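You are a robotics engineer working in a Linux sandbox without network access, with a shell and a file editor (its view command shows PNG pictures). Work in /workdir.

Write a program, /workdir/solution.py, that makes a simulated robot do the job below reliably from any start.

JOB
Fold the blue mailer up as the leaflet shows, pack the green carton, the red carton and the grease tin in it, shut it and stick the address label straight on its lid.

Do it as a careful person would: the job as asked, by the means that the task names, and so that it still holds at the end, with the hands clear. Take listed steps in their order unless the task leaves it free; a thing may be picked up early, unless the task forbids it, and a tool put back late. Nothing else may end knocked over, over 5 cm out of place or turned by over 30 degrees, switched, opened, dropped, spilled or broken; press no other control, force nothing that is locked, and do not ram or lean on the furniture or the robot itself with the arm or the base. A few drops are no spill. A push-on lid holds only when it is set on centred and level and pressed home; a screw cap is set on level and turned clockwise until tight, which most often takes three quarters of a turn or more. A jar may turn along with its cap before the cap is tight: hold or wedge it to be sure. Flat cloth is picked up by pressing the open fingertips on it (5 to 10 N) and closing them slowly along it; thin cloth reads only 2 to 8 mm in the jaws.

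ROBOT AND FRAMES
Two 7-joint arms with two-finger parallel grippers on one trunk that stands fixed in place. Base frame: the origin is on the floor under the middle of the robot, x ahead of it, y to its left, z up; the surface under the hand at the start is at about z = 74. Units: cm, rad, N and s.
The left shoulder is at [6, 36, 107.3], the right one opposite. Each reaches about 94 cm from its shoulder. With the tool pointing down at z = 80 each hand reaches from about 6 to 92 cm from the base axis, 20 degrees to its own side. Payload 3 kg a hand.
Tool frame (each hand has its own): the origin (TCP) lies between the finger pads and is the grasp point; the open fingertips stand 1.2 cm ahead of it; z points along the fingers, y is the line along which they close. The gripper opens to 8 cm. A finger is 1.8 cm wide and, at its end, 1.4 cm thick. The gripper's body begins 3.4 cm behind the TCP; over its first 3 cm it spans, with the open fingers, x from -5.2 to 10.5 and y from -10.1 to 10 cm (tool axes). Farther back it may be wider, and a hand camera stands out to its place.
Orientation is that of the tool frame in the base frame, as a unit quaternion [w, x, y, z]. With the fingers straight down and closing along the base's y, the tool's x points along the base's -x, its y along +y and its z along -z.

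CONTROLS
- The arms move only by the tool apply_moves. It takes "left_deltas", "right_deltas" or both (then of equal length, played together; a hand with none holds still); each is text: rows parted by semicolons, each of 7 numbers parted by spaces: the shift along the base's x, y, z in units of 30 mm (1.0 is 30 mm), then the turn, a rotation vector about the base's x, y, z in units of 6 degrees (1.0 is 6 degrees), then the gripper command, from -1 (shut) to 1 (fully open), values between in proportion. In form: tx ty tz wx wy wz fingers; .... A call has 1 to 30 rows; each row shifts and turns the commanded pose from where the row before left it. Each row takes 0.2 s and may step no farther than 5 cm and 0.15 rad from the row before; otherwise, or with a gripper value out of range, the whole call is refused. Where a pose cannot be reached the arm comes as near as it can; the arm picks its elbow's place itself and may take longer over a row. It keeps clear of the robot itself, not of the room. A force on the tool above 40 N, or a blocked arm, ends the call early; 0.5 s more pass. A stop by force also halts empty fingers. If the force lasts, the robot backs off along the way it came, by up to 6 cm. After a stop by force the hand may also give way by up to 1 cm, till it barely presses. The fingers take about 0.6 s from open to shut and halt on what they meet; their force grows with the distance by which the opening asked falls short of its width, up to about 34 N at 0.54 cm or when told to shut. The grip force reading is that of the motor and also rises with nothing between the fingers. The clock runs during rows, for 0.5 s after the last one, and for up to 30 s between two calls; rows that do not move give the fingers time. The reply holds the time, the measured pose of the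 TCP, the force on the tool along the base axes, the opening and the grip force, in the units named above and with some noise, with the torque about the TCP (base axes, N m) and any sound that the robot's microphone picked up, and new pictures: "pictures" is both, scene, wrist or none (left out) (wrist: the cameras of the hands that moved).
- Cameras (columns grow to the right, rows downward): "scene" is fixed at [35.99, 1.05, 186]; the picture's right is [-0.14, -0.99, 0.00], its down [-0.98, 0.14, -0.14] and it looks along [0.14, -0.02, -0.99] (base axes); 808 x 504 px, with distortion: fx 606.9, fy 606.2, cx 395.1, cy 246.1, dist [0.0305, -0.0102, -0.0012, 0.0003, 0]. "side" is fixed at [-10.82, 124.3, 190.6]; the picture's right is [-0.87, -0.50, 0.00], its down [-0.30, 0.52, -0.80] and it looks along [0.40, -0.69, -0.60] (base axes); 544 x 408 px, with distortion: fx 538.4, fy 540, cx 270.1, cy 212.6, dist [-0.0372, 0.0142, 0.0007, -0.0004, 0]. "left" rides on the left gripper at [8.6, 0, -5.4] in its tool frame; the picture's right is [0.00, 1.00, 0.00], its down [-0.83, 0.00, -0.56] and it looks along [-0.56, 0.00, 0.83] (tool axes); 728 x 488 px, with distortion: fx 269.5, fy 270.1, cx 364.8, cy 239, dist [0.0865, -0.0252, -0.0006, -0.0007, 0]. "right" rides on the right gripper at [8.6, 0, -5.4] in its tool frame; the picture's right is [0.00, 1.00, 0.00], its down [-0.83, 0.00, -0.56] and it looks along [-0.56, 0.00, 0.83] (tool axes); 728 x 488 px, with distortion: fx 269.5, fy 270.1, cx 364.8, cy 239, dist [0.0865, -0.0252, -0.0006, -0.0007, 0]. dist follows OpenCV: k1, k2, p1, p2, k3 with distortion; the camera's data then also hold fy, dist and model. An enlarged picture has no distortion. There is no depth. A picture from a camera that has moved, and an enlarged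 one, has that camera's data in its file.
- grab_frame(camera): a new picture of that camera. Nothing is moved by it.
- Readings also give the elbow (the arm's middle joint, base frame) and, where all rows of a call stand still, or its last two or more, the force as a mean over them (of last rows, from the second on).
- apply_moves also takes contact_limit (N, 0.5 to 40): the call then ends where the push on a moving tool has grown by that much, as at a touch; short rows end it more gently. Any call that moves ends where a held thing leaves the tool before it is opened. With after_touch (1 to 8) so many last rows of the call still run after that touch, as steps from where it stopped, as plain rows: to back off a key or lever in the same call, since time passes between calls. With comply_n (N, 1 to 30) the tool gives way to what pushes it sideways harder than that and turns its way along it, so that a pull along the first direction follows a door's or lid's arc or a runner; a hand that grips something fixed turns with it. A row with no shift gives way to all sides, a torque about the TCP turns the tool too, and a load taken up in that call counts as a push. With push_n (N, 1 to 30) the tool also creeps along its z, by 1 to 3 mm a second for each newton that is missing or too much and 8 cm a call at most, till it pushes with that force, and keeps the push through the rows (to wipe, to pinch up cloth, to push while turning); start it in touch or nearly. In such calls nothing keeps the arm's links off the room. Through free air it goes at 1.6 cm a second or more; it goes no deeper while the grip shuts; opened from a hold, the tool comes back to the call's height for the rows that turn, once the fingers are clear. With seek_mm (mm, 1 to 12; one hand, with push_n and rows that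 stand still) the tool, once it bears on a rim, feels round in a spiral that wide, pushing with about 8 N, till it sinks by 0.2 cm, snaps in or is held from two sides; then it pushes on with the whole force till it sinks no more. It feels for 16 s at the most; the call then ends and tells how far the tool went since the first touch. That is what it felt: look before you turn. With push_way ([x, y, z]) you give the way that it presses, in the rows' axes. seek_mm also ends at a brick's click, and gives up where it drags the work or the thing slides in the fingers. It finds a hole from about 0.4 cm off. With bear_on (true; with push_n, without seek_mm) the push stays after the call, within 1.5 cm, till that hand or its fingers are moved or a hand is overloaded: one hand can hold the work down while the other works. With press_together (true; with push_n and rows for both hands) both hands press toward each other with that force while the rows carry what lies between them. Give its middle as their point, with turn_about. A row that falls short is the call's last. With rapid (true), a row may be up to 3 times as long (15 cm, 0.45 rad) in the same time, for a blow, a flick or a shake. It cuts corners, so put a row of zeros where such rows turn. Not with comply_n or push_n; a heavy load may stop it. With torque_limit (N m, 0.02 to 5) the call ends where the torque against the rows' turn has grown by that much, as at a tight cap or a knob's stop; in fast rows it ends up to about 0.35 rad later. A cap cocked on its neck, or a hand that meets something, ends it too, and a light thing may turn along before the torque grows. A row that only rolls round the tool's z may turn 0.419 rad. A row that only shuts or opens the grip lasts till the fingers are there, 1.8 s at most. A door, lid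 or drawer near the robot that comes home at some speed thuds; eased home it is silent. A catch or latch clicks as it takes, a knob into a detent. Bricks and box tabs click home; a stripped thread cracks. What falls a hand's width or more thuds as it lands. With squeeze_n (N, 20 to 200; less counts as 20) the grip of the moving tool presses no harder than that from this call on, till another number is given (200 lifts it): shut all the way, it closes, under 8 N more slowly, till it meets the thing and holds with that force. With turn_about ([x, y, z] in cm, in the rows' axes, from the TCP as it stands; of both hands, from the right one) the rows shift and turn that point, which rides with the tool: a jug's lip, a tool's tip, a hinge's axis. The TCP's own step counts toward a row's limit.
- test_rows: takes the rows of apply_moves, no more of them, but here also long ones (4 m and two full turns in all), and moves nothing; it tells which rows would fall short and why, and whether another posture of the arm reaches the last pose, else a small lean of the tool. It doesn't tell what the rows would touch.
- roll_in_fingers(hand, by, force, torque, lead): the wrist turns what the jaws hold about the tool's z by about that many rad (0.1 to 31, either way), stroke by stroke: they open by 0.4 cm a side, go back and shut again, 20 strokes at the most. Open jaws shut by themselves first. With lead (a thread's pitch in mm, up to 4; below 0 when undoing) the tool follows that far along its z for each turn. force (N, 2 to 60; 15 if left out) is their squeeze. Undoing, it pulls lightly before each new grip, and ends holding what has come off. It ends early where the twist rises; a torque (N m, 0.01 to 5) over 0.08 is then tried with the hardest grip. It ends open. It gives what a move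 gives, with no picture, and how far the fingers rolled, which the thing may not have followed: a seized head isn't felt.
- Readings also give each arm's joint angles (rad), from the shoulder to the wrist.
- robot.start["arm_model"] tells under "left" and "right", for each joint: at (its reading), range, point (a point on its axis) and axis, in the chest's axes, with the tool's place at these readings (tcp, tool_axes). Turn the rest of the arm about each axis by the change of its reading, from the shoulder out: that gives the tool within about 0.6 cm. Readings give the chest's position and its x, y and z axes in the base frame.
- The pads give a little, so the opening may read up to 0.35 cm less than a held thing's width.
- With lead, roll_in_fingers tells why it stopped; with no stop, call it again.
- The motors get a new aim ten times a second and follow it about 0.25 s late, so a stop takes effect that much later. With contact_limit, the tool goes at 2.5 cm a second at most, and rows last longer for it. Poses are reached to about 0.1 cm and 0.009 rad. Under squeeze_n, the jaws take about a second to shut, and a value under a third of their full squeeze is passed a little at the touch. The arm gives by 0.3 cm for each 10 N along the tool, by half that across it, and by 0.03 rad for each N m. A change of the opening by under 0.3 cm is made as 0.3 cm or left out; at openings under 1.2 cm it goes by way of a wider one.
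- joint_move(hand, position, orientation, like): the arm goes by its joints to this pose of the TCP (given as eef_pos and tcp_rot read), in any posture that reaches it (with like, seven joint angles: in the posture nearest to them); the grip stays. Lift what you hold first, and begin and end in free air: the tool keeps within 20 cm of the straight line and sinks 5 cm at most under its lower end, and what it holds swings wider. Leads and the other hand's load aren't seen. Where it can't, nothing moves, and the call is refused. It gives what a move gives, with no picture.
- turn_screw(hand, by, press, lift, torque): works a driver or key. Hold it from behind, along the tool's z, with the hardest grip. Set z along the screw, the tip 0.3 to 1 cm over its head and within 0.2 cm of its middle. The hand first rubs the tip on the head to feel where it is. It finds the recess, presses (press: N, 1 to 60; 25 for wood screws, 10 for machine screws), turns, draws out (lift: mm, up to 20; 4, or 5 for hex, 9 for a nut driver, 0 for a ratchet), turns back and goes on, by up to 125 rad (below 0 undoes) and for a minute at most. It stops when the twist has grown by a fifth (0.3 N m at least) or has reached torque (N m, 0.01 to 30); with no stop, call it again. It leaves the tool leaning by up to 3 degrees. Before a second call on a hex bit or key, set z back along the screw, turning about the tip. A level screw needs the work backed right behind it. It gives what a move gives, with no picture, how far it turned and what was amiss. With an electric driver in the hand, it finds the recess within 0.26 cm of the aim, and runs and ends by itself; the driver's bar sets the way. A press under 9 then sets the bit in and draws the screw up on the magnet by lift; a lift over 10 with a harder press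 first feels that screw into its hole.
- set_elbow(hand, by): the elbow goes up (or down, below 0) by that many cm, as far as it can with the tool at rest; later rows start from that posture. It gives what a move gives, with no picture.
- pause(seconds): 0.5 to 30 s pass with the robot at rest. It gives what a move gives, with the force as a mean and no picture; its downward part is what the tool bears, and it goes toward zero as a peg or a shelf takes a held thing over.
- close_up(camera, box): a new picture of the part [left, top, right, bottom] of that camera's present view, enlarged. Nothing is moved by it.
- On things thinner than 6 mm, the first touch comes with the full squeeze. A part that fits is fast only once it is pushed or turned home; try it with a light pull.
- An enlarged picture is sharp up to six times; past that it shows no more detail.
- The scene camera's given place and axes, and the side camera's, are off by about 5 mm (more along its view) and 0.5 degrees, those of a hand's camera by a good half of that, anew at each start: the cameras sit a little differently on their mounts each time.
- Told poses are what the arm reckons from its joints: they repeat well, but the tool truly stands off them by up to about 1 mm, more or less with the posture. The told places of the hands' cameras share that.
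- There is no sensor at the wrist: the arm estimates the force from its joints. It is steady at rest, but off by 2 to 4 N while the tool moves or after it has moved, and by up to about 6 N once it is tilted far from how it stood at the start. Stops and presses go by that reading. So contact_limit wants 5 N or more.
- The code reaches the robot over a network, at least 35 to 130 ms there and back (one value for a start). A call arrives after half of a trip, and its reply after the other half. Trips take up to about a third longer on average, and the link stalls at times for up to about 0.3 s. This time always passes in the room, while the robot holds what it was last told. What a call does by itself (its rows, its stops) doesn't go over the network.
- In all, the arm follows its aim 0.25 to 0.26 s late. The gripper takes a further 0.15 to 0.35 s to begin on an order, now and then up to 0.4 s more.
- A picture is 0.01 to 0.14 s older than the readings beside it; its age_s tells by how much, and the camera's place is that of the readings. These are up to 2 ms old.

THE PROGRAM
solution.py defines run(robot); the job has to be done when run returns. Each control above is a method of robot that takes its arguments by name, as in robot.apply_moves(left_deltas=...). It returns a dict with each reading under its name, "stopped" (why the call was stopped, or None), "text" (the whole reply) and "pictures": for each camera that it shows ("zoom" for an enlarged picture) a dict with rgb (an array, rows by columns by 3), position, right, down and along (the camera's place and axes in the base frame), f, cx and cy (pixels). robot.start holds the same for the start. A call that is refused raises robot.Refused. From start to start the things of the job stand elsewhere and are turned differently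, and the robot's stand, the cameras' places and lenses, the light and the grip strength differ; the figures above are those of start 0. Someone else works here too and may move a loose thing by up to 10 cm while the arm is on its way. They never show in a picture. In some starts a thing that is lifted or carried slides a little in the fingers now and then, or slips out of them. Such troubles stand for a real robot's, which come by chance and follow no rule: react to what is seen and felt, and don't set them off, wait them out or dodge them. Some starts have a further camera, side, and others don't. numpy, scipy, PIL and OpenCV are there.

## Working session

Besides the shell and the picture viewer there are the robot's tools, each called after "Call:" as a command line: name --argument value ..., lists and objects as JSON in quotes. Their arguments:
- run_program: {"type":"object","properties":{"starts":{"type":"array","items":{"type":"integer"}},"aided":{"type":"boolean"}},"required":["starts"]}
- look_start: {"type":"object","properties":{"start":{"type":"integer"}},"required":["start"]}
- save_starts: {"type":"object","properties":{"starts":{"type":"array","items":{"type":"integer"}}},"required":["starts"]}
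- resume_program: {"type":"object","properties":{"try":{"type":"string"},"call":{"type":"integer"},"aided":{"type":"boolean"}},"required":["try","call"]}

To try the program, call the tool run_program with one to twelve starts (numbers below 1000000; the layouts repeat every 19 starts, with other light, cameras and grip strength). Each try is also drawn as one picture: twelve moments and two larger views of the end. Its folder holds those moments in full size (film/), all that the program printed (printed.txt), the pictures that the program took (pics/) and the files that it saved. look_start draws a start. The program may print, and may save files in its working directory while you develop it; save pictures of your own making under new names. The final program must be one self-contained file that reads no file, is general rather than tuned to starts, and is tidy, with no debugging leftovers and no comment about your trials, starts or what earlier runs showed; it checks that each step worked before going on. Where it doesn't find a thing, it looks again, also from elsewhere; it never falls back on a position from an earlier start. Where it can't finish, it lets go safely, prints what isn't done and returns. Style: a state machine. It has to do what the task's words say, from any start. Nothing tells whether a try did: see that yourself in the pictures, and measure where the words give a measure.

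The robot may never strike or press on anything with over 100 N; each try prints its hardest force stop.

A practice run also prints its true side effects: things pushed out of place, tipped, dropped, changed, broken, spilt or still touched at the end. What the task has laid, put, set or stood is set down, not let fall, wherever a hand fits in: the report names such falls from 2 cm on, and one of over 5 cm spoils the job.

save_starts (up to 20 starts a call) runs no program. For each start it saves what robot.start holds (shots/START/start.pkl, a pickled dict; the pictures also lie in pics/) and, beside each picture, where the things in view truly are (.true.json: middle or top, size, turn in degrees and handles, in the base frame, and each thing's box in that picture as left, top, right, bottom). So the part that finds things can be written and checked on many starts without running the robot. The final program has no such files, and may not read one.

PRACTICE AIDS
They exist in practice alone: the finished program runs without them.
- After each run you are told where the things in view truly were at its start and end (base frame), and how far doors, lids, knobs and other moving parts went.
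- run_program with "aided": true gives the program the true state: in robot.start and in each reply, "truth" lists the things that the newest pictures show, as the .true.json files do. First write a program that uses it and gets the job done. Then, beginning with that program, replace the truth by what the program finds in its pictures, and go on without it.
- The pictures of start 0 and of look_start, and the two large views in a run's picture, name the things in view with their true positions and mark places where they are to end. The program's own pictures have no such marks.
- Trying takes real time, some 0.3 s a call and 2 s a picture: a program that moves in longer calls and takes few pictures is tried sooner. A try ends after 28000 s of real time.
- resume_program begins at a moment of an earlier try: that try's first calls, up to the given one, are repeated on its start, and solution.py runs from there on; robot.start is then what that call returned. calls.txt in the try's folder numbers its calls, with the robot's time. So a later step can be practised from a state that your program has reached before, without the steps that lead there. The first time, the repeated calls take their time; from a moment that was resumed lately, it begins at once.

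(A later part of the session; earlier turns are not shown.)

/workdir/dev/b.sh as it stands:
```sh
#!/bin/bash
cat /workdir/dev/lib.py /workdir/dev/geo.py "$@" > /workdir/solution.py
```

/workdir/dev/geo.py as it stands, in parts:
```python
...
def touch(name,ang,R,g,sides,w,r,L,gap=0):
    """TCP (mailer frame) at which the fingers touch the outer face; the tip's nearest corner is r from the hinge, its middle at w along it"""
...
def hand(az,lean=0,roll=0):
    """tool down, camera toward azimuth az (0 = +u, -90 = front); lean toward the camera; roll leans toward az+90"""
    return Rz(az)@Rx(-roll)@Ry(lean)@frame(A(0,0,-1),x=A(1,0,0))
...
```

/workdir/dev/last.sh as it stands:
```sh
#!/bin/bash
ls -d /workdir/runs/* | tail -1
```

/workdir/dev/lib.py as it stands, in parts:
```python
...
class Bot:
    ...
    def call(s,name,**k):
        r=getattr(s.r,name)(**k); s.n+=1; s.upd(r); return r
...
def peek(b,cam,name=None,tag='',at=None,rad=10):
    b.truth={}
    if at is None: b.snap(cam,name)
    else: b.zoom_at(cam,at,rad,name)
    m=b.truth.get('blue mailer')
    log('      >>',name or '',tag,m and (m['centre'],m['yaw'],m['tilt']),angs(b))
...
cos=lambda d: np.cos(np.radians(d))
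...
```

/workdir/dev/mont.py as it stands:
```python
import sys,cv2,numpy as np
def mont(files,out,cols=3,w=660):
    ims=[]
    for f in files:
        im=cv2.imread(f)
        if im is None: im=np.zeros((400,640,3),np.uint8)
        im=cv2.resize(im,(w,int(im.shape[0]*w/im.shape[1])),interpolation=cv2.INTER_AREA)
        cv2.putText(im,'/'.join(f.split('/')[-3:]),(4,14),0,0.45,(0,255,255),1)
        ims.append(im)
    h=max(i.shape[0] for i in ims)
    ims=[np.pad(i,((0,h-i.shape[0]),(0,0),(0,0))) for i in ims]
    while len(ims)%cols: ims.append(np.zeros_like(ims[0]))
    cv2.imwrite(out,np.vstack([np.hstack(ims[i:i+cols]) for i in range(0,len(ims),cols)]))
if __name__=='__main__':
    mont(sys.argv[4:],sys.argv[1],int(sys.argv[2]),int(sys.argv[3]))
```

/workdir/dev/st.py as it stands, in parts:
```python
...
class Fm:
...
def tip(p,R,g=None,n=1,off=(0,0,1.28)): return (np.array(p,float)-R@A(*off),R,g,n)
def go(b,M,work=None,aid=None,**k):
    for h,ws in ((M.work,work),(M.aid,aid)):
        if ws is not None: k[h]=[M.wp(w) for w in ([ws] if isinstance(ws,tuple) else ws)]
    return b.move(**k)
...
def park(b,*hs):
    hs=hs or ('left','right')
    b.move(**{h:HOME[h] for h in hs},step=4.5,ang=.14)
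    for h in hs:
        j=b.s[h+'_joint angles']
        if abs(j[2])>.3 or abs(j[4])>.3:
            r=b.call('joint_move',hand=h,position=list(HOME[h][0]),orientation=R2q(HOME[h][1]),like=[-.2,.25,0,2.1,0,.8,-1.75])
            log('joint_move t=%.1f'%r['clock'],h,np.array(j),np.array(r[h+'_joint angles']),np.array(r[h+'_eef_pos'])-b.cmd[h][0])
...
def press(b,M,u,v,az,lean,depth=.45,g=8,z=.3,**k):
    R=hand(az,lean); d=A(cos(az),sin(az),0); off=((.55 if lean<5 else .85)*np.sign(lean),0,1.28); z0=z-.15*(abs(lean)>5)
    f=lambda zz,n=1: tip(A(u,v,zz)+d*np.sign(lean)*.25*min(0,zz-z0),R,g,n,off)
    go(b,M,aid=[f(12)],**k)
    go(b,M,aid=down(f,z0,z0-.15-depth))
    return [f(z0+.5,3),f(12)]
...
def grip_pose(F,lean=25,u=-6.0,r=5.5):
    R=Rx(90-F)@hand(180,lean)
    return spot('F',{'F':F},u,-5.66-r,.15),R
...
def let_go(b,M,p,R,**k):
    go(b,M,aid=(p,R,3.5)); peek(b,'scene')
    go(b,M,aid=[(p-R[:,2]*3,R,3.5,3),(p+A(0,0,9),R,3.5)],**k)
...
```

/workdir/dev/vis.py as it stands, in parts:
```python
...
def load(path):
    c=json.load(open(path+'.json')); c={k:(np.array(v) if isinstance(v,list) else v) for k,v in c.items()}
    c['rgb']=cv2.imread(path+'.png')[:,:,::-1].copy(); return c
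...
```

View /workdir/start0/pics/000_scene.png

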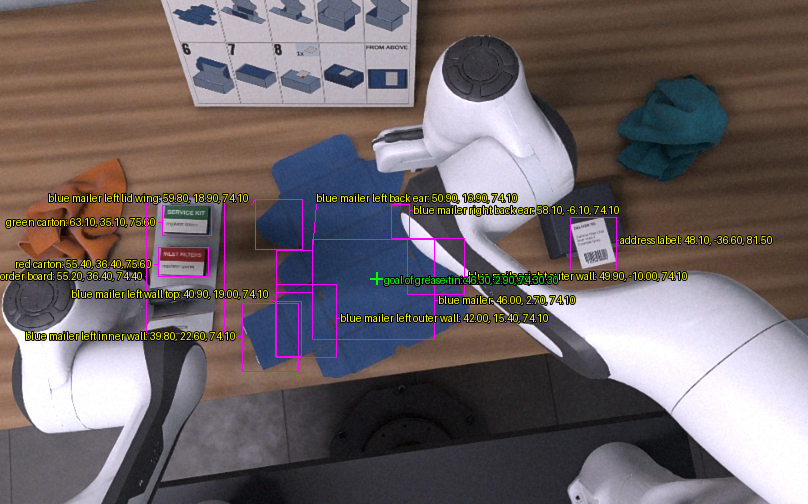

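```bash
cd /workdir; python3 dev/mont.py v/m1.png 3 1800 runs/052_start0/s3.png runs/052_start0/s4.png runs/052_start0/s5.png runs/052_start0/s6.png runs/053_start0/s8.png runs/053_start0/halt.png; cat runs/052_start0/calls.txt | tail -42 | cut -c1-90
```

```text
54 150.4 s grab_frame
55 166.0 s pause
56 166.1 s grab_frame
57 170.2 s apply_moves
58 173.1 s apply_moves
59 173.2 s grab_frame
60 175.4 s apply_moves
61 175.4 s grab_frame
62 179.4 s apply_moves
63 182.8 s apply_moves
64 185.0 s apply_moves
65 188.2 s apply_moves
66 188.2 s grab_frame
67 192.1 s apply_moves
68 192.1 s grab_frame
69 197.3 s apply_moves
70 197.4 s grab_frame
71 203.0 s pause
72 205.6 s apply_moves
73 205.7 s grab_frame
74 210.7 s apply_moves
75 210.8 s grab_frame
76 216.4 s pause
77 219.2 s apply_moves
78 219.2 s grab_frame
79 221.6 s apply_moves
80 221.8 s grab_frame
81 224.2 s apply_moves
82 224.3 s grab_frame
83 227.3 s apply_moves
84 227.4 s grab_frame
85 230.4 s apply_moves
86 230.5 s grab_frame
87 232.2 s apply_moves
88 234.3 s apply_moves
89 234.4 s grab_frame
90 236.2 s apply_moves
91 236.3 s grab_frame
92 238.4 s apply_moves
93 238.5 s grab_frame
94 240.7 s apply_moves
95 240.7 s grab_frame
```

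View /workdir/v/m1.png

```text
read_image /workdir/v/m1.png failed: ret.returncode=1, ret.stderr=b'convert: the picture is 5400x2412 pixels; each side may be at most 4096\n'
```

```bash
cd /workdir; cat dev/mont.py; python3 dev/mont.py v/m1.png 3 600 runs/052_start0/s3.png runs/052_start0/s4.png runs/052_start0/s5.png runs/052_start0/s6.png runs/053_start0/s8.png runs/053_start0/halt.png
```

```text
import sys,cv2,numpy as np
def mont(files,out,cols=3,w=660):
    ims=[]
    for f in files:
        im=cv2.imread(f)
        if im is None: im=np.zeros((400,640,3),np.uint8)
        im=cv2.resize(im,(w,int(im.shape[0]*w/im.shape[1])),interpolation=cv2.INTER_AREA)
        cv2.putText(im,'/'.join(f.split('/')[-3:]),(4,14),0,0.45,(0,255,255),1)
        ims.append(im)
    h=max(i.shape[0] for i in ims)
    ims=[np.pad(i,((0,h-i.shape[0]),(0,0),(0,0))) for i in ims]
    while len(ims)%cols: ims.append(np.zeros_like(ims[0]))
    cv2.imwrite(out,np.vstack([np.hstack(ims[i:i+cols]) for i in range(0,len(ims),cols)]))
if __name__=='__main__':
    mont(sys.argv[4:],sys.argv[1],int(sys.argv[2]),int(sys.argv[3]))
```

View /workdir/v/m1.png

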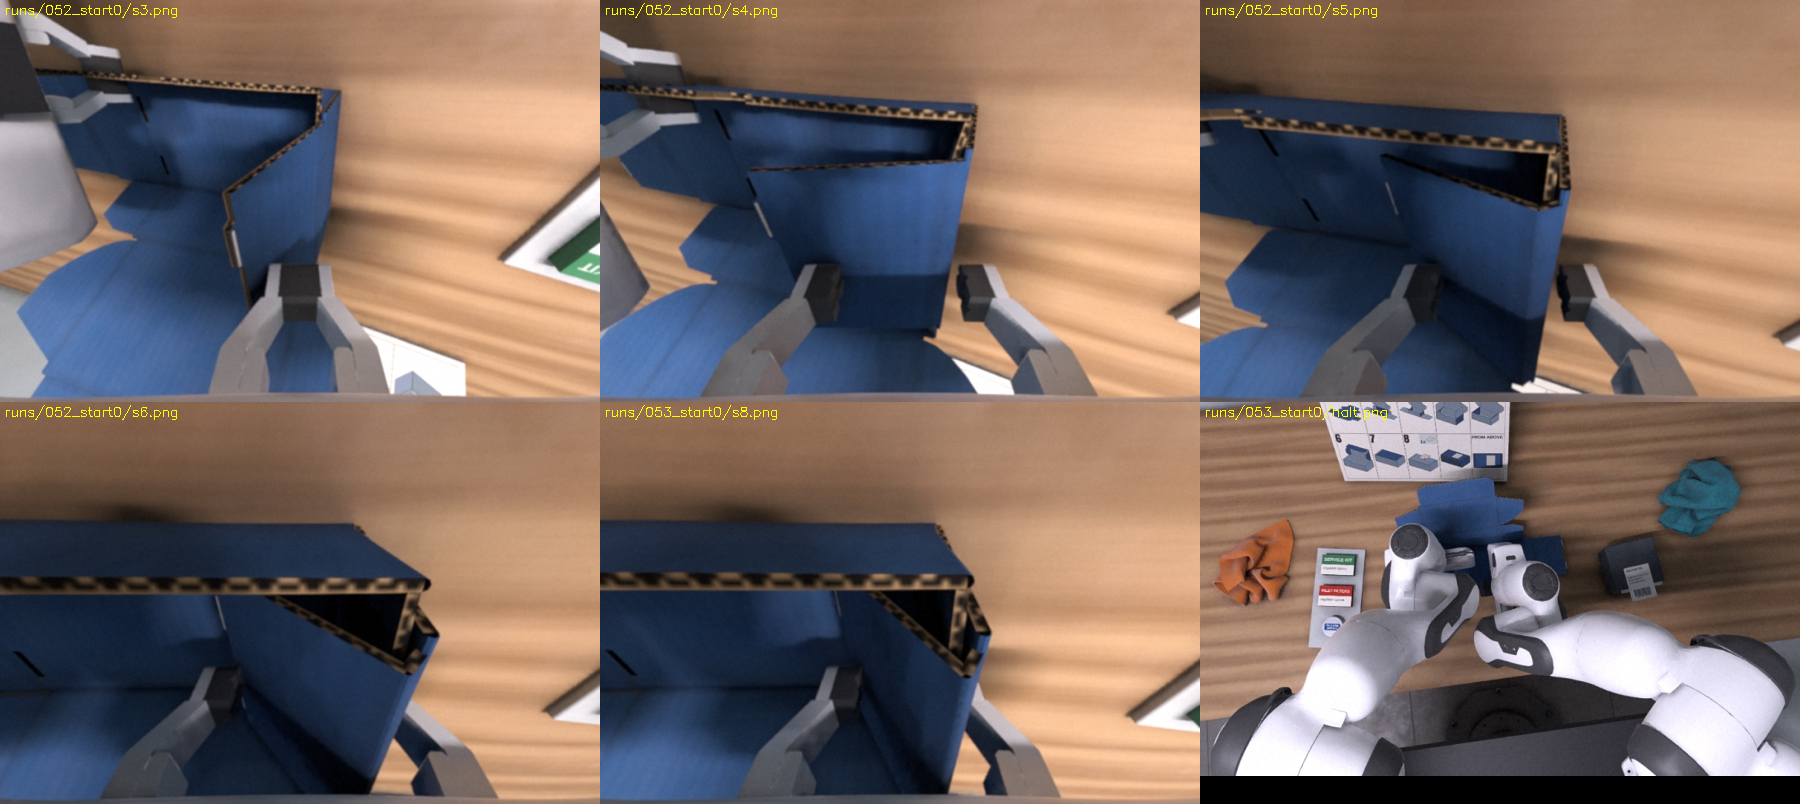

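```bash
cd /workdir; cat runs/043_start0/calls.txt | head -20; cat runs/043_start0/log.txt; cat dev/e14.py
```

```text
1 3.8 s apply_moves
2 3.8 s grab_frame
3 7.9 s apply_moves
4 12.3 s apply_moves
5 18.6 s apply_moves
6 18.7 s grab_frame
7 22.7 s apply_moves
8 28.9 s apply_moves
9 33.3 s apply_moves
10 33.4 s grab_frame
11 38.2 s apply_moves
12 38.2 s grab_frame
13 53.8 s pause
14 56.6 s apply_moves
15 59.5 s apply_moves
16 59.6 s grab_frame
17 63.1 s apply_moves
18 63.2 s grab_frame
19 67.4 s apply_moves
20 70.7 s apply_moves
#1 t=3.8 | l err [-0.05 -0.01 -0.  ] 0.003 F [-0.3, 0.2, -1.3] o 7.99 g 0.0 | r err [0.04 0.01 0.01] 0.005 F [1.1, -0.2, 1.4] o 7.99 g 0.0 
   FIND [45.96  2.73 74.  ] -72.7 
need 7.056454753831411
#3 t=7.9 | l err [-0.05 -0.01 -0.03] 0.003 F [-0.6, -0.1, -1.0] o 0.00 g 26.3 | r err [0.08 0.02 0.01] 0.004 F [0.8, 0.9, 0.2] o 0.00 g 24.8 
#4 t=12.3 | l err [-0.03 -0.07  0.09] 0.002 F [-0.4, -0.6, 2.6] o 0.00 g 26.5 | r err [ 0.07 -0.    0.15] 0.004 F [-0.3, -1.0, 2.7] o 0.00 g 24.7 
[np.float64(0.010002560832269303), np.float64(0.07001280411011351)]
#5 t=18.6 | l err [-0.02  0.02  0.02] 0.002 F [0.8, -0.5, -2.7] o 0.00 g 26.0 | r err [0.03 0.04 0.06] 0.004 F [-0.6, 0.4, 0.5] o 0.00 g 24.7 
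   FIND [39.4   0.64 74.  ] -72.6 
#7 t=22.7 | l err [-0.02 -0.01  0.  ] 0.005 F [0.3, 1.2, -1.2] o 0.00 g 26.3 | r err [0.08 0.02 0.01] 0.002 F [0.4, -1.2, 1.4] o 7.99 g 0.1 
#8 t=28.9 | r err [0.19 0.09 0.75] 0.007 F [-2.7, -3.4, 18.3] o 7.99 g 0.0 
#9 t=33.3 | l err [-0.05 -0.01  0.01] 0.006 F [-1.8, 1.0, -4.2] o 0.00 g 26.5 
      >>   ([39.5, 0.7, 74.1], -73.0, 0) F=43.7
#11 t=38.2 | l err [-0.15 -0.08  0.09] 0.003 F [-5.7, -0.4, -0.2] o 0.00 g 27.0 
      >>   ([39.5, 0.7, 74.1], -73.0, 0) F=136.4 LF=-3.1 RF=-3.1
#14 t=56.6 | l err [-0.07 -0.03  0.02] 0.002 F [1.0, 0.3, -2.7] o 0.00 g 27.3 
#15 t=59.5 | l err [ 0.04  0.   -0.05] 0.003 F [-0.1, 0.2, -0.8] o 0.00 g 26.7 | r err [0.05 0.01 0.  ] 0.005 F [-0.2, 0.2, -0.6] o 7.99 g 0.0 
      >>  rest ([39.5, 0.7, 74.1], -73.0, 0) F=81.2 LF=-1.1 RF=-1.1
#17 t=63.1 | l err [-0.02  0.04  0.01] 0.004 F [0.2, -0.4, -0.5] o 0.00 g 26.5 | r err [ 0.02  0.05 -0.06] 0.005 F [0.4, 0.0, 1.0] o 7.99 g 0.1 
   FIND [39.5  0.7 74. ] -73.0 RF=-1.1
#19 t=67.4 | l err [-0.05 -0.06  0.04] 0.006 F [-0.7, 1.0, -0.9] o 4.00 g 0.1 
#20 t=70.7 | l err [-0.06  0.02 -0.04] 0.004 F [0.3, 0.3, -2.4] o 0.29 g 34.0 
#21 t=72.1 | l err [-0.04  0.02 -0.07] 0.003 F [0.4, 0.3, -2.9] o 0.29 g 34.0 
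#22 t=75.3 | l err [ 0.05 -0.02 -0.01] 0.005 F [0.4, -0.7, 0.6] o 0.29 g 34.2 
#23 t=77.9 | l err [ 0.03 -0.01  0.  ] 0.004 F [0.4, -0.4, -2.3] o 3.47 g 0.1 
   FIND [48.02  2.72 74.  ] -90.0 F=80.9 LF=-1.1 RF=-1.1
#25 t=83.1 | l err [ 0.02 -0.05  0.  ] 0.005 F [-0.9, 1.4, -0.7] o 7.99 g 0.0 | r err [ 0.03 -0.03  0.01] 0.003 F [0.9, 0.1, 0.4] o 0.00 g 22.5 
#26 t=89.3 | l err [-0.09 -0.1   0.68] 0.007 F [-4.8, 4.2, 16.8] o 7.97 g 0.1 
#27 t=93.7 | r err [-0.01 -0.07  0.18] 0.003 F [1.8, -1.1, -0.6] o 0.00 g 22.5 
0.08832626124941839
#28 t=97.1 | r err [ 0.16 -0.16  0.08] 0.006 F [5.5, -2.2, -1.5] o 0.00 g 21.9 
      >>   ([48.1, 2.7, 74.1], -90.0, 0) F=80.9 RF=-1.1
#30 t=98.6 | r err [ 0.18 -0.14  0.1 ] 0.006 F [5.7, -1.6, -1.8] o 0.00 g 21.8 
      >>  2 ([48.1, 2.7, 74.1], -90.0, 0) B=1.4 F=80.9 lid=0.9 RF=-1.1 Rw=0.8
#32 t=100.1 | r err [ 0.15 -0.14  0.06] 0.006 F [5.3, -0.4, -1.2] o 0.00 g 22.6 
      >>  5 ([48.1, 2.7, 74.1], -90.0, 0) B=3.2 F=80.9 lid=2.3 RF=-1.1 Rw=2
#34 t=101.6 | r err [ 0.15 -0.16  0.1 ] 0.006 F [5.6, -1.2, -0.9] o 0.00 g 21.5 
      >>  10 ([48.1, 2.7, 74.1], -90.0, 0) B=6.5 F=80.9 lid=4.9 RF=-1.1 Rw=4.1
#36 t=103.1 | r err [ 0.16 -0.17  0.11] 0.006 F [5.5, -0.8, -1.0] o 0.00 g 21.3 
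      >>  17 ([48.1, 2.7, 74.1], -90.0, 0) B=10.8 F=80.9 lid=8.8 RF=-1.1 Rw=6.9
#38 t=104.5 | r err [ 0.18 -0.18  0.1 ] 0.006 F [5.4, -0.7, -0.9] o 0.00 g 21.2 
      >>  25 ([48.1, 2.7, 74.1], -90.0, 0) B=16.4 F=80.9 lid=11.9 RF=-1.1 Rw=9.1
#40 t=106.0 | r err [ 0.15 -0.2   0.17] 0.006 F [3.9, -1.7, -0.3] o 0.00 g 22.0 
      >>  32 ([48.1, 2.7, 74.1], -90.0, 0) B=22.6 F=80.9 lid=13.1 RF=-1.1 Rw=9.7
#43 t=115.6 | r err [ 0.03 -0.08 -0.09] 0.003 F [0.8, -0.8, -0.5] o 0.00 g 22.0 
      >> rest1 rest ([48.1, 2.7, 74.1], -90.0, 0) B=6.3 F=80.9 LF=-1.1 RF=-1.1 Rw=1.3
      >> end  ([48.1, 2.7, 74.1], -90.0, 0) B=6.3 F=80.9 LF=-1.1 RF=-1.1 Rw=1.3
def main(b):
    c=b.truth['blue mailer']['centre']; lay=int(np.argmin([np.hypot(c[0]-x,c[1]-y) for x,y in CENTRES])); edge=EDGES[lay]
    park(b); M=find(b,flat=True); M=M.side(1 if M.yaw<-90 else -1); y0=M.o[1]
    push_to_edge(b,M,edge)
    M=find(b,M.s,flat=True)
    front_wall(b,M)
    park(b); M=find(b,1)
    p,R=grip_front(b,M,81,10,-3.5)
    N=Fm(max(48,edge+9),y0,-90); carry(b,M,N,p,R); let_go(b,N,p,R)
    M=find(b,1 if y0<5 else -1)
    back_wall(b,M)
    peek(b,'scene','end')
```

```bash
cd /workdir; cat > dev/e21.py <<'EOF'
def main(b):
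    b.strict=False
    M=Fm(39.4,.64,-72.6,-1)
    def f(t,r=5.5,n=2,gap=0):
        R=hand(-90,np.interp(t,(70,85,100,110),(15,20,25,30))); return (touch('F',{'F':t},R,0,(1,-1),6.5,r,6.9,gap),R,0,n)
    def rel(tag):
        go(b,M,[f(t) for t in (120,100,90,80,70)]); peek(b,M.aid,None,'REST '+tag)
    def fold(top=139):
        go(b,M,[f(t) for t in (90,110,125,135,top)]); peek(b,M.aid,None,'fold')
    rel('0')
    for k in range(3): fold(); rel('cycle')
    for T in (15,30,60,120):
        fold()
        for i in range(max(1,T//30)): b.call('pause',seconds=min(T,30))
        rel('hold %d'%T)
    b.call('pause',seconds=30); peek(b,M.aid,None,'after 30')
    fold(143); b.call('pause',seconds=15); rel('143')
    fold(148); b.call('pause',seconds=15); rel('148')
EOF
dev/b.sh dev/st.py dev/e21.py
```

```text
(no output)
```

Call:
resume_program --try "043_start0" --call 12 --aided true

```text
start 0: the program ran to its end; ended at 381 s after 50 calls; force stops 0; side effects: order box is still touched; picture: runs/054_start0/film.png
truly, at the start (base frame, cm): blue mailer middle [46.0, 2.7, 74.1], turned -73.0 degrees; green carton middle [63.1, 35.1, 75.6], turned -100.0 degrees; blue mailer inside top [46.3, 2.9, 74.3], turned -73.0 degrees; red carton middle [55.4, 36.4, 75.6], turned -100.0 degrees; grease tin middle [47.9, 37.7, 75.6], turned -100.0 degrees; address label middle [48.1, -36.6, 81.5], turned -85.0 degrees; order board middle [55.2, 36.4, 74.4], turned -100.0 degrees; blue mailer left inner wall middle [39.8, 22.6, 74.1], turned to 0.0 degrees (shut 90.0, open 0.0); blue mailer left wall top middle [40.9, 19.0, 74.1], turned to 0.0 degrees (shut 90.0, open 0.0); blue mailer left back ear middle [50.9, 16.9, 74.1], turned to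 0.0 degrees (shut 90.0, open 0.0); blue mailer left outer wall middle [42.0, 15.4, 74.1], turned to -0.0 degrees (shut 90.0, open 0.0); blue mailer left lid wing middle [59.8, 18.9, 74.1], turned to 0.0 degrees (shut 90.0, open 0.0); blue mailer right back ear middle [58.1, -6.1, 74.1], turned to 0.0 degrees (shut 90.0, open 0.0); blue mailer right wall top middle [51.0, -13.6, 74.1], turned to 0.0 degrees (shut 90.0, open 0.0); blue mailer right outer wall middle [49.9, -10.0, 74.1], turned to -0.0 degrees (shut 90.0, open 0.0); blue mailer right inner wall middle [52.2, -17.1, 74.1], turned to 0.0 degrees (shut 90.0, open 0.0)
truly, at the end (base frame, cm): blue mailer middle [39.6, 0.8, 74.1], turned -74.0 degrees; green carton middle [63.1, 35.1, 75.6], turned -100.0 degrees; blue mailer inside top [40.0, 0.9, 74.3], turned -74.0 degrees; red carton middle [55.4, 36.4, 75.6], turned -100.0 degrees; grease tin middle [47.9, 37.7, 75.6], turned -100.0 degrees; address label middle [48.1, -36.6, 81.5], turned -85.0 degrees; blue mailer left front ear middle [30.3, 10.5, 77.4], turned to -10.3 degrees (shut 90.0, open 0.0); blue mailer front wall middle [34.0, -0.8, 77.6], turned to 86.5 degrees (shut 90.0, open 0.0); blue mailer back wall middle [48.4, 3.3, 74.1], turned to 0.0 degrees (shut 90.0, open 0.0); blue mailer right outer wall middle [43.3, -12.0, 74.2], turned to 0.0 degrees (shut 90.0, open 0.0); blue mailer right back ear middle [51.6, -8.2, 74.2], turned to 0.0 degrees (shut 90.0, open 0.0); blue mailer right front ear middle [36.9, -12.5, 77.4], turned to -10.3 degrees (shut 90.0, open 0.0); blue mailer left outer wall middle [35.9, 13.6, 74.2], turned to 0.0 degrees (shut 90.0, open 0.0); blue mailer right wall top middle [44.4, -15.6, 74.2], turned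 to -0.0 degrees (shut 90.0, open 0.0); blue mailer left wall top middle [34.9, 17.2, 74.2], turned to -0.0 degrees (shut 90.0, open 0.0); blue mailer left back ear middle [44.9, 14.8, 74.2], turned to 0.0 degrees (shut 90.0, open 0.0)
truly, parts that move: blue mailer left inner wall turns from 90 (shut) to 0 (open) degrees: 0 at the start, 0 to 0 on the way, 0 at the end; blue mailer left wall top turns from 90 (shut) to 0 (open) degrees: 0 at the start, 0 to 0 on the way, -0 at the end; blue mailer left back ear turns from 90 (shut) to 0 (open) degrees: 0 at the start, 0 to 0 on the way, 0 at the end; blue mailer left outer wall turns from 90 (shut) to 0 (open) degrees: -0 at the start, -0 to -0 on the way, 0 at the end; blue mailer left lid wing turns from 90 (shut) to 0 (open) degrees: 0 at the start, 0 to 0 on the way, 0 at the end; blue mailer right back ear turns from 90 (shut) to 0 (open) degrees: 0 at the start, 0 to 0 on the way, 0 at the end; blue mailer right wall top turns from 90 (shut) to 0 (open) degrees: 0 at the start, 0 to 0 on the way, -0 at the end; blue mailer right outer wall turns from 90 (shut) to 0 (open) degrees: -0 at the start, -0 to -0 on the way, 0 at the end
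```

```bash
cd /workdir; cat $(dev/last.sh)/log.txt | cut -c1-150
```

```text
#1 t=40.9 | l e0.12 F0,1,-2 o0.00 el6,19 
      >>  REST 0 ([39.5, 0.7, 74.1], -73.0, 0) F=70.1 LF=-1.1 RF=-1.1
#3 t=43.5 | l e0.01 F-8,0,-2 o0.00 el2,13 
      >>  fold ([39.5, 0.7, 74.1], -73.0, 0) F=137.9 LF=-5.6 RF=-5.6
#5 t=46.2 | l e0.19 F2,1,-1 o0.00 el7,19 
      >>  REST cycle ([39.5, 0.7, 74.1], -73.0, 0) F=74.3 LF=-0.9 RF=-0.9
#7 t=48.9 | l e0.01 F-7,1,1 o0.00 el2,13 
      >>  fold ([39.5, 0.7, 74.1], -73.0, 0) F=137.9 LF=-5.6 RF=-5.6
#9 t=51.6 | l e0.16 F2,2,-2 o0.00 el7,19 
      >>  REST cycle ([39.5, 0.7, 74.1], -73.0, 0) F=76.7 LF=-1 RF=-1
#11 t=54.3 | l e0.05 F-9,0,0 o0.00 el2,13 
      >>  fold ([39.5, 0.8, 74.1], -73.0, 0) F=137.8 LF=-5.4 RF=-5.4
#13 t=57.0 | l e0.14 F2,1,-1 o0.00 el7,19 
      >>  REST cycle ([39.5, 0.8, 74.1], -73.0, 0) F=78.2 LF=-0.9 RF=-0.9
#15 t=59.6 | l e0.04 F-8,1,0 o0.00 el2,13 
      >>  fold ([39.5, 0.8, 74.1], -73.0, 0) F=137.9 LF=-5.5 RF=-5.5
#18 t=77.9 | l e0.18 F1,0,0 o0.00 el7,19 
      >>  REST hold 15 ([39.5, 0.8, 74.1], -73.0, 0) F=82 LF=-1 RF=-1
#20 t=80.6 | l e0.02 F-7,0,1 o0.00 el2,13 
      >>  fold ([39.6, 0.8, 74.1], -73.0, 0) F=137.6 LF=-5 RF=-5
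#23 t=113.8 | l e0.19 F0,1,-2 o0.00 el6,19 
      >>  REST hold 30 ([39.6, 0.8, 74.1], -74.0, 0) F=82 LF=-0.9 RF=-0.9
#25 t=116.5 | l e0.03 F-5,1,2 o0.00 el2,13 
      >>  fold ([39.6, 0.8, 74.1], -74.0, 0) F=137 LF=-4.2 RF=-4.2
#29 t=180.4 | l e0.18 F2,0,-2 o0.00 el7,19 
      >>  REST hold 60 ([39.6, 0.8, 74.1], -74.0, 0) F=82 LF=-1 RF=-1
#31 t=183.1 | l e0.04 F-5,2,2 o0.00 el2,13 
      >>  fold ([39.6, 0.8, 74.1], -74.0, 0) F=137.1 LF=-4.2 RF=-4.2
#37 t=308.1 | l e0.22 F0,0,-1 o0.00 el7,19 
      >>  REST hold 120 ([39.6, 0.8, 74.1], -74.0, 0) F=82 LF=-1 RF=-1
      >>  after 30 ([39.6, 0.8, 74.1], -74.0, 0) F=82 LF=-0.9 RF=-0.9
#41 t=341.5 | l e0.05 F-8,0,4 o0.00 el2,13 
      >>  fold ([39.6, 0.8, 74.1], -74.0, 0) F=140.5 LF=-10.5 RF=-10.5
#44 t=359.9 | l e0.17 F0,1,-2 o0.00 el7,19 
      >>  REST 143 ([39.6, 0.8, 74.1], -74.0, 0) F=84 LF=-0.6 RF=-0.6
#46 t=362.6 | l e0.23 F-9,-1,8 o0.00 el3,12 
      >>  fold ([39.6, 0.8, 74.1], -74.0, 0) F=143.7 LF=-17.5 RF=-17.5
#49 t=380.9 | l e0.20 F1,0,-1 o0.00 el7,19 
      >>  REST 148 ([39.6, 0.8, 74.1], -74.0, 0) F=86.5 LF=-10.3 RF=-10.3
```

```bash
cd /workdir; cat runs/049_start0/log.txt | cut -c1-170; cat dev/e18.py; sed -n 38,60p runs/049_start0/calls.txt; python3 - <<'EOF'
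import pickle
s=pickle.load(open('shots/0/start.pkl','rb'))
for j in s['arm_model']['right']['joints'] if 'joints' in s['arm_model']['right'] else s['arm_model']['right']: print(j)
print({k:v for k,v in s['arm_model']['right'].items() if k!='joints'})
EOF
```

```text
#1 t=65.0 | l e0.13 F0,-1,-2 o0.00 el-2,65 j1.0,-1.3,-1.1,2.6,-1.1,1.6,-1.0 | r e0.06 F1,0,0 o7.99 el-1,-37 j-0.1,-0.5,-0.2,2.7,-0.1,0.9,-1.8 
joint_move t=67.9 left [ 1.04 -1.31 -1.14  2.57 -1.07  1.57 -1.04] [-0.26 -0.45 -0.06  2.67 -0.04  0.93 -1.86] [-0.    0.   -0.01]
#3 t=71.8 | r e0.15 F1,0,0 o4.00 el10,-30 j0.4,-0.0,0.5,2.7,-0.2,0.3,-0.8 
#4 t=75.2 | r e0.16 F-1,0,1 o0.27 el20,-26 j0.5,0.3,0.3,2.6,-1.0,0.2,-0.2 
#5 t=76.5 | r e0.14 F1,1,-1 o0.27 el17,-28 j0.3,0.2,0.4,2.7,-0.7,0.2,-0.4 
#6 t=79.5 | r e0.17 F0,1,-1 o0.27 el23,-25 j0.4,0.4,0.3,2.4,-0.8,0.3,-0.2 
#7 t=80.7 | r e0.09 F-1,2,0 o3.47 el23,-25 j0.4,0.4,0.3,2.4,-0.8,0.3,-0.2 
      >>   ([47.9, 2.8, 74.2], -90.0, 0) F=81 LF=-1.1 RF=-1.1
#9 t=82.6 | r e0.12 F0,0,0 o3.47 el16,-28 j0.3,0.2,0.5,2.4,-0.4,0.5,-0.4 
#10 t=85.7 | l e0.05 F0,1,-1 o0.00 el0,34 j-0.3,-0.5,-0.1,2.7,-0.0,0.9,-1.9 | r e0.16 F-1,0,-1 o3.47 el-1,-36 j-0.1,-0.5,-0.2,2.7,-0.1,0.9,-1.8 
   FIND [47.9   2.78 74.  ] -90.0 LF=-1.1
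#12 t=89.2 | l e0.03 F0,1,-1 o4.00 el12,30 j0.5,0.0,0.2,2.7,1.1,0.2,-1.9 
#13 t=92.8 | l e0.03 F0,1,1 o0.29 el21,25 j0.5,0.4,0.3,2.5,1.8,0.1,-2.7 
#14 t=96.7 | r e0.12 F-1,-1,0 o2.97 el28,-26 j0.3,0.6,0.2,1.7,0.1,1.2,-2.7 
#15 t=102.9 | r e0.75 F-4,-3,15 o2.95 el32,-25 j0.3,0.8,0.2,1.7,0.0,1.0,-2.7 
#16 t=107.5 | l e0.05 F-2,1,0 o0.29 el30,28 j0.3,0.6,0.0,1.6,0.5,1.5,-1.3 
      >> L  ([52.9, 2.8, 79.7], -90.0, 82) B=81.9 F=53 Ro=1 lid=0.5 RB=0.5 LF=-1.1 RF=-1.1 Rw=0.5
#19 t=120.4 | l e0.07 F3,0,-2 o0.29 el20,29 j0.4,0.3,0.1,2.3,0.6,0.8,-1.5 
#20 t=125.2 | r e0.13 F1,1,0 o0.00 el22,-30 j0.4,0.3,-0.1,1.8,0.0,1.0,-1.3 
#21 t=127.8 | l e0.07 F0,1,0 o0.29 el22,26 j0.4,0.4,0.4,2.5,1.8,0.0,-2.7 
      >> Lrest  ([47.9, 2.7, 74.2], -90.0, 0) B=37.3 F=80.5 Ro=0.5 LF=-1.1 RF=-1.1 Rw=0.5
#23 t=131.1 | r e0.10 F1,1,0 o0.00 el31,-23 j0.4,0.8,0.0,1.4,0.2,0.9,-1.2 
#24 t=132.5 | l e0.05 F0,1,-2 o3.47 el22,26 j0.4,0.4,0.4,2.5,1.8,0.0,-2.7 
      >>   ([47.8, 2.7, 74.1], -90.0, 0) B=42 F=81 LF=-1.1 Rw=0.5
#26 t=134.4 | l e0.05 F0,1,-2 o3.47 el12,30 j0.4,0.0,0.4,2.7,1.0,0.2,-1.9 
#27 t=136.0 | l e0.08 F-1,-1,-2 o7.96 el15,33 j0.2,0.1,0.1,2.6,0.4,0.4,-1.6 
#28 t=142.6 | l e0.77 F-4,4,18 o7.96 el26,32 j0.1,0.4,0.2,2.5,0.5,0.1,-1.8 
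#29 t=143.3 | l e0.81 F-5,4,21 o7.96 el26,32 j0.1,0.4,0.2,2.5,0.5,0.1,-1.8 
      >> held2  ([47.5, 2.7, 74.2], -90.0, 0) LF=-1 Rw=0.5
#31 t=146.6 | r e0.12 F2,0,0 o0.00 el17,-27 j0.6,0.2,0.1,2.1,0.2,0.7,-1.1 
      >>   ([47.5, 2.7, 74.1], -91.0, 0) Li=0.6 Lt=-0.5 lid=8.3 tuck=3.5 LF=-1 Rw=0.5
#33 t=148.5 | r e0.07 F0,0,-1 o0.00 el12,-30 j0.6,0.0,0.1,2.4,0.3,0.6,-1.0 
      >>   ([47.5, 2.7, 74.2], -91.0, 0) Li=0.6 Lt=-0.5 lid=7.6 tuck=3 LF=-1 Rw=0.5
#35 t=150.3 | r e0.09 F0,1,1 o0.00 el12,-28 j0.7,0.0,0.2,2.6,0.4,0.3,-1.0 
      >>   ([47.5, 2.7, 74.2], -91.0, 0) F=80.9 Li=0.6 Lt=-0.5 lid=12.5 tuck=3.2 LB=-1.4 LF=-1 Rw=0.5
      >> over  ([47.5, 2.7, 74.2], -91.0, 0) F=80.9 Li=0.6 Lt=-0.5 lid=11.6 tuck=3.2 LB=-2.8 LF=-1 Rw=0.5
#39 t=170.2 | r e0.11 F0,0,-2 o0.00 el22,-27 j0.5,0.4,0.0,1.7,0.2,1.0,-1.2 
#40 t=173.1 | l e0.04 F1,-1,-1 o7.96 el15,33 j0.1,0.1,0.2,2.6,0.4,0.4,-1.6 | r e0.04 F-1,0,0 o0.00 el14,-33 j0.4,0.0,-0.1,2.2,0.0,1.0,-1.3 
      >> rest  ([47.5, 2.7, 74.1], -90.0, 0) B=78.5 lid=1.3 LB=-1.2 LF=-1 Rw=0.5
def main(b):
    b.joints=True
    park(b)
    M=Fm(39.5,.7,-73,-1); N=Fm(48,2.7,-90,-1)
    p,R=grip_front(b,M,81,0,-3)
    carry(b,M,N,p,R); let_go(b,N,p,R); park(b); N=find(b,1)
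    p,R=grip_front(b,N,81,20,-6.5)
    back_crease(b,N,p,R)
    back_wall(b,N,p,R)
38 125.2 s apply_moves
39 127.8 s apply_moves
40 127.9 s grab_frame
41 131.1 s apply_moves
42 132.5 s apply_moves
43 132.6 s grab_frame
44 134.4 s apply_moves
45 136.0 s apply_moves
46 142.6 s apply_moves
47 143.3 s apply_moves
48 143.4 s grab_frame
49 146.6 s apply_moves
50 146.7 s grab_frame
51 148.5 s apply_moves
52 148.6 s grab_frame
53 150.3 s apply_moves
54 150.4 s grab_frame
55 166.0 s pause
56 166.1 s grab_frame
57 170.2 s apply_moves
58 173.1 s apply_moves
59 173.2 s grab_frame
at
range
point
axis
slides
tcp
tool_axes
{'at': [0.36006, 0.12671, 0.08884, 1.91742, -0.01134, 1.09694, 0.45326], 'range': [[-2.86234, 2.86234], [-1.72788, 1.72788], [-2.86234, 2.86234], [0.10472, 3.03687], [-2.86234, 2.86234], [-0.57596, 3.12414], [-3.64774, 2.07694]], 'point': [[6.0, -36.0, 0.0], [6.0, -36.0, 0.0], [9.74, -34.59, 31.35], [17.11, -31.04, 30.31], [51.26, -14.49, 20.17], [51.26, -14.49, 20.17], [59.17, -10.62, 9.48]], 'axis': [[0.0, 0.0, 1.0], [-0.3523, 0.9359, 0.0], [0.1183, 0.0445, 0.992], [-0.4333, 0.9012, 0.0112], [0.8002, 0.3904, -0.4554], [-0.438, 0.899, 0.0011], [0.0005, 0.0014, -1.0]], 'slides': [False, False, False, False, False, False, False], 'tcp': [59.18, -10.61, -0.52], 'tool_axes': [[-1.0, -0.0002, -0.0005], [-0.0002, 1.0, 0.0014], [0.0005, 0.0014, -1.0]]}
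```

View /workdir/runs/049_start0/film.png

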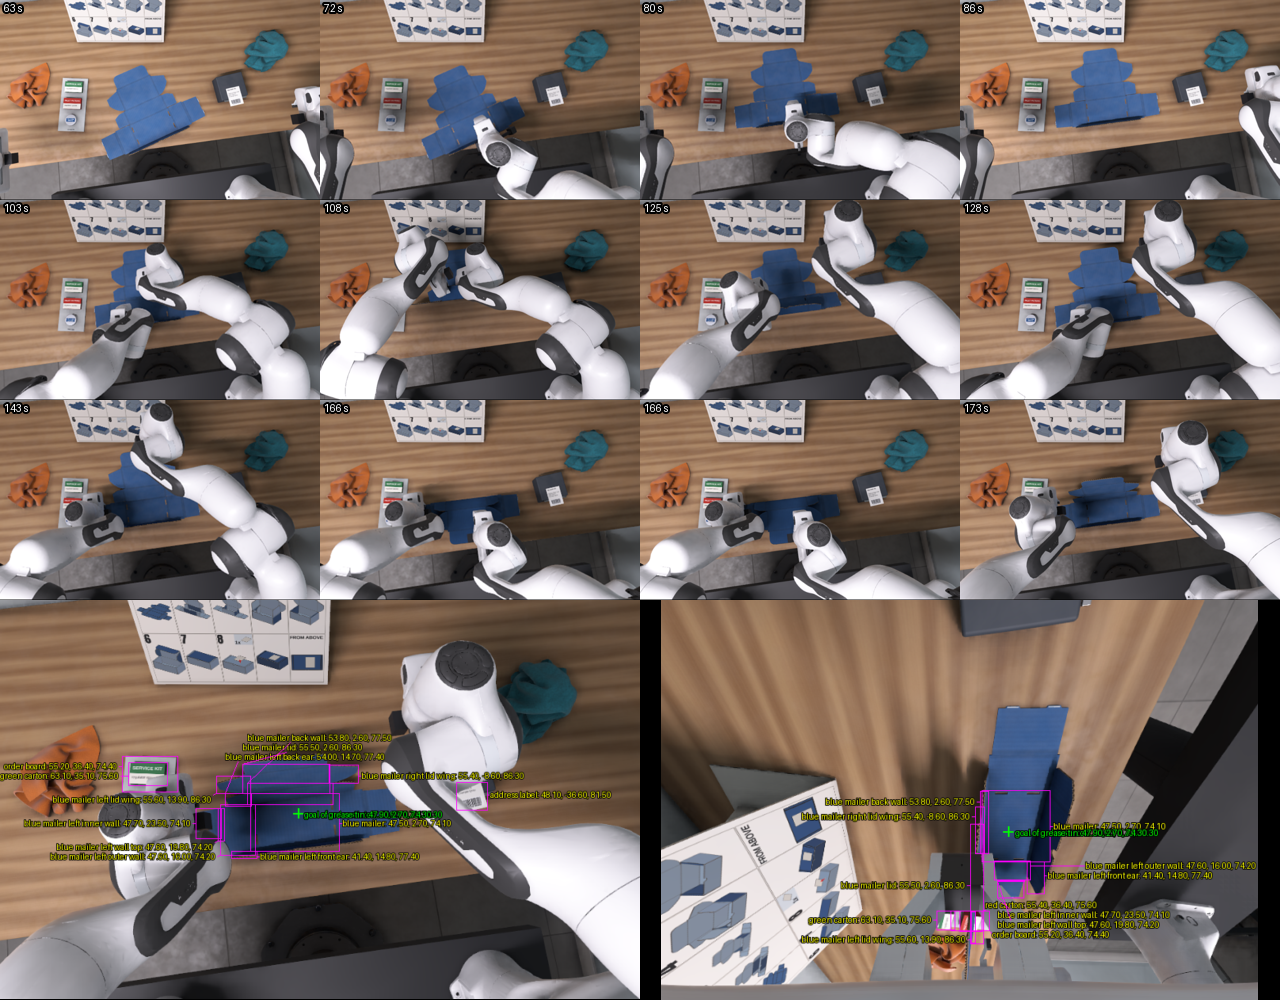

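```bash
cd /workdir; cat >> dev/st.py <<'EOF'
def back_wall(b,M,p,R,top=152):
    def f(t,s,ln,n=2,gap=0):
        W=hand(90,ln); ang={'B':t,'lid':np.interp(t,(40,80),(0,8))*(s>7),'tuck':2*(s>18)}
        nm,s0,L=('tuck',17.87,6.35) if s>17.87 else ('lid',6.93,11) if s>6.93 else ('B',0,6.9)
        return (touch(nm,ang,W,0,(1,-1),2,s-s0,L,gap),W,0,n)
    go(b,M,[tip((8,27,24),hand(90),0),f(36,22.9,0,2,1),f(42,22.9,0,3)])
    let_go(b,M,p,R)
    up=press(b,M,-20.5,0,180,10,depth=.6); peek(b,'scene','held2')
    go(b,M,[f(*a) for a in((50,22.7,0),(60,22.5,0),(72,22.2,5),(85,22,10),(100,21.5,18),(112,20,22),(120,15,22),(124,10,22),(130,6.2,22))]); peek(b,M.aid,'b1'); peek(b,'scene')
    go(b,M,[f(t,4.1/-cos(t),22,3) for t in (135,140,145,top)]); peek(b,M.aid,'b2')
    b.call('pause',seconds=12); peek(b,'scene','over')
    go(b,M,[f(t,5.5,22,3) for t in (135,120,105)]+[tip((2,9,7),hand(90,22),0,3),tip((2,13,8),hand(90,15),0,4),tip((8,16,26),hand(90))])
    go(b,M,tip((24,10,28),hand(0)),up); peek(b,'scene','rest')
EOF
cat > dev/e22.py <<'EOF'
def main(b):
    b.joints=True
    N=Fm(47.9,2.78,-90,1)
    p,R=grip_pose(81,20,-6.5)
    back_wall(b,N,p,R)
    park(b); peek(b,'scene','end'); peek(b,'side')
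EOF
dev/b.sh dev/st.py dev/e22.py
```

```text
(no output)
```

Call:
resume_program --try "049_start0" --call 40 --aided true

```text
start 0: the program ran to its end; ended at 149 s after 10 calls; force stops 1, the hardest at 40 N; side effects: order box lid is still touched; order box left inner is still touched; picture: runs/055_start0/film.png
truly, at the start (base frame, cm): blue mailer middle [46.0, 2.7, 74.1], turned -73.0 degrees; green carton middle [63.1, 35.1, 75.6], turned -100.0 degrees; blue mailer inside top [46.3, 2.9, 74.3], turned -73.0 degrees; red carton middle [55.4, 36.4, 75.6], turned -100.0 degrees; grease tin middle [47.9, 37.7, 75.6], turned -100.0 degrees; address label middle [48.1, -36.6, 81.5], turned -85.0 degrees; order board middle [55.2, 36.4, 74.4], turned -100.0 degrees; blue mailer left inner wall middle [39.8, 22.6, 74.1], turned to 0.0 degrees (shut 90.0, open 0.0); blue mailer left wall top middle [40.9, 19.0, 74.1], turned to 0.0 degrees (shut 90.0, open 0.0); blue mailer left back ear middle [50.9, 16.9, 74.1], turned to 0.0 degrees (shut 90.0, open 0.0); blue mailer left outer wall middle [42.0, 15.4, 74.1], turned to -0.0 degrees (shut 90.0, open 0.0); blue mailer left lid wing middle [59.8, 18.9, 74.1], turned to 0.0 degrees (shut 90.0, open 0.0); blue mailer right back ear middle [58.1, -6.1, 74.1], turned to 0.0 degrees (shut 90.0, open 0.0); blue mailer right wall top middle [51.0, -13.6, 74.1], turned to 0.0 degrees (shut 90.0, open 0.0); blue mailer right outer wall middle [49.9, -10.0, 74.1], turned to -0.0 degrees (shut 90.0, open 0.0); blue mailer right inner wall middle [52.2, -17.1, 74.1], turned to 0.0 degrees (shut 90.0, open 0.0)
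truly, at the end (base frame, cm): blue mailer middle [47.7, 2.6, 74.1], turned -90.0 degrees; green carton middle [63.1, 35.1, 75.6], turned -100.0 degrees; blue mailer inside top [48.1, 2.6, 74.3], turned -90.0 degrees; red carton middle [55.4, 36.4, 75.6], turned -100.0 degrees; grease tin middle [47.9, 37.7, 75.6], turned -100.0 degrees; address label middle [48.1, -36.6, 81.5], turned -85.0 degrees; blue mailer left inner wall middle [47.7, 23.4, 74.1], turned to 0.2 degrees (shut 90.0, open 0.0); blue mailer left wall top middle [47.7, 19.7, 74.1], turned to -0.2 degrees (shut 90.0, open 0.0); blue mailer tuck flap middle [42.1, 2.6, 91.8], turned to 1.0 degrees (shut 90.0, open 0.0); blue mailer lid middle [47.0, 2.6, 84.8], turned to 7.2 degrees (shut 90.0, open 0.0); blue mailer left outer wall middle [47.7, 15.9, 74.2], turned to 0.0 degrees (shut 90.0, open 0.0); blue mailer left back ear middle [51.8, 14.6, 77.1], turned to 0.1 degrees (shut 90.0, open 0.0); blue mailer left front ear middle [41.5, 14.6, 77.4], turned to -1.0 degrees (shut 90.0, open 0.0); blue mailer right lid wing middle [47.1, -8.6, 84.8], turned to 0.5 degrees (shut 90.0, open 0.0); blue mailer left lid wing middle [47.0, 13.9, 84.8], turned to 0.1 degrees (shut 90.0, open 0.0); blue mailer front wall middle [41.5, 2.6, 77.5], turned to 80.7 degrees (shut 90.0, open 0.0)
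truly, parts that move: blue mailer left inner wall turns from 90 (shut) to 0 (open) degrees: 0 at the start, 0 to 0.2 on the way, 0.2 at the end; blue mailer left wall top turns from 90 (shut) to 0 (open) degrees: 0 at the start, -0.2 to 0 on the way, -0.2 at the end; blue mailer left back ear turns from 90 (shut) to 0 (open) degrees: 0 at the start, 0 to 0.2 on the way, 0.1 at the end; blue mailer left outer wall turns from 90 (shut) to 0 (open) degrees: -0 at the start, -0 to 0.1 on the way, 0 at the end; blue mailer left lid wing turns from 90 (shut) to 0 (open) degrees: 0 at the start, 0 to 0.1 on the way, 0.1 at the end; blue mailer right back ear turns from 90 (shut) to 0 (open) degrees: 0 at the start, 0 to 0.5 on the way, 0.5 at the end; blue mailer right wall top turns from 90 (shut) to 0 (open) degrees: 0 at the start, 0 to 0 on the way, -0 at the end; blue mailer right outer wall turns from 90 (shut) to 0 (open) degrees: -0 at the start, -0 to 1 on the way, 0.5 at the end
```

```bash
cd /workdir; cat $(dev/last.sh)/log.txt | cut -c1-190
```

```text
#1 t=133.1 | r e0.03 F2,1,-1 o0.00 el32,-23 j0.4,0.9,0.1,1.2,-0.1,1.1,-2.6 
#2 t=134.4 | l e0.11 F0,1,0 o3.47 el22,26 j0.4,0.4,0.4,2.5,1.8,0.0,-2.7 
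      >>   ([47.9, 2.7, 74.1], -90.0, 0) B=42.5 F=81 LF=-1.1 Rw=0.5
#4 t=136.2 | l e0.06 F0,1,-4 o3.47 el12,30 j0.4,0.0,0.4,2.7,1.0,0.2,-1.9 
#5 t=137.8 | l e0.13 F0,-1,-1 o7.96 el15,33 j0.2,0.1,0.1,2.6,0.4,0.4,-1.6 
#6 t=144.4 | l e0.76 F-5,4,22 o7.96 el26,32 j0.1,0.4,0.2,2.5,0.5,0.1,-1.8 
#7 t=145.2 | l e0.81 F-5,4,22 o7.96 el26,32 j0.1,0.4,0.2,2.5,0.5,0.1,-1.8 
      >> held2  ([47.6, 2.6, 74.2], -90.0, 0) LF=-1 Rw=0.5
#9 t=148.8 | r e10.80 F-1,0,1 o0.99 el22,-26 j0.4,0.4,0.3,2.0,0.2,1.1,-2.5 stopped in row 15 (right hand): the force on the tool passed its limit at 40 N (the readings ar
HALT
      >> halt  ([47.7, 2.6, 74.1], -90.0, 0) F=80.7 lid=7.3 tuck=1 LF=-1 Rw=0.5
```

```bash
cd /workdir; d=$(dev/last.sh); ls $d/film; python3 dev/mont.py v/m1.png 2 800 $d/halt.png $d/film/$(ls $d/film | tail -1) $d/film/$(ls $d/film | tail -2 | head -1) $d/film/$(ls $d/film | tail -3 | head -1)
```

```text
00_63s.png
01_72s.png
02_80s.png
03_93s.png
04_103s.png
05_118s.png
06_125s.png
07_128s.png
08_134s.png
09_145s.png
10_149s.png
11_149s.png
```

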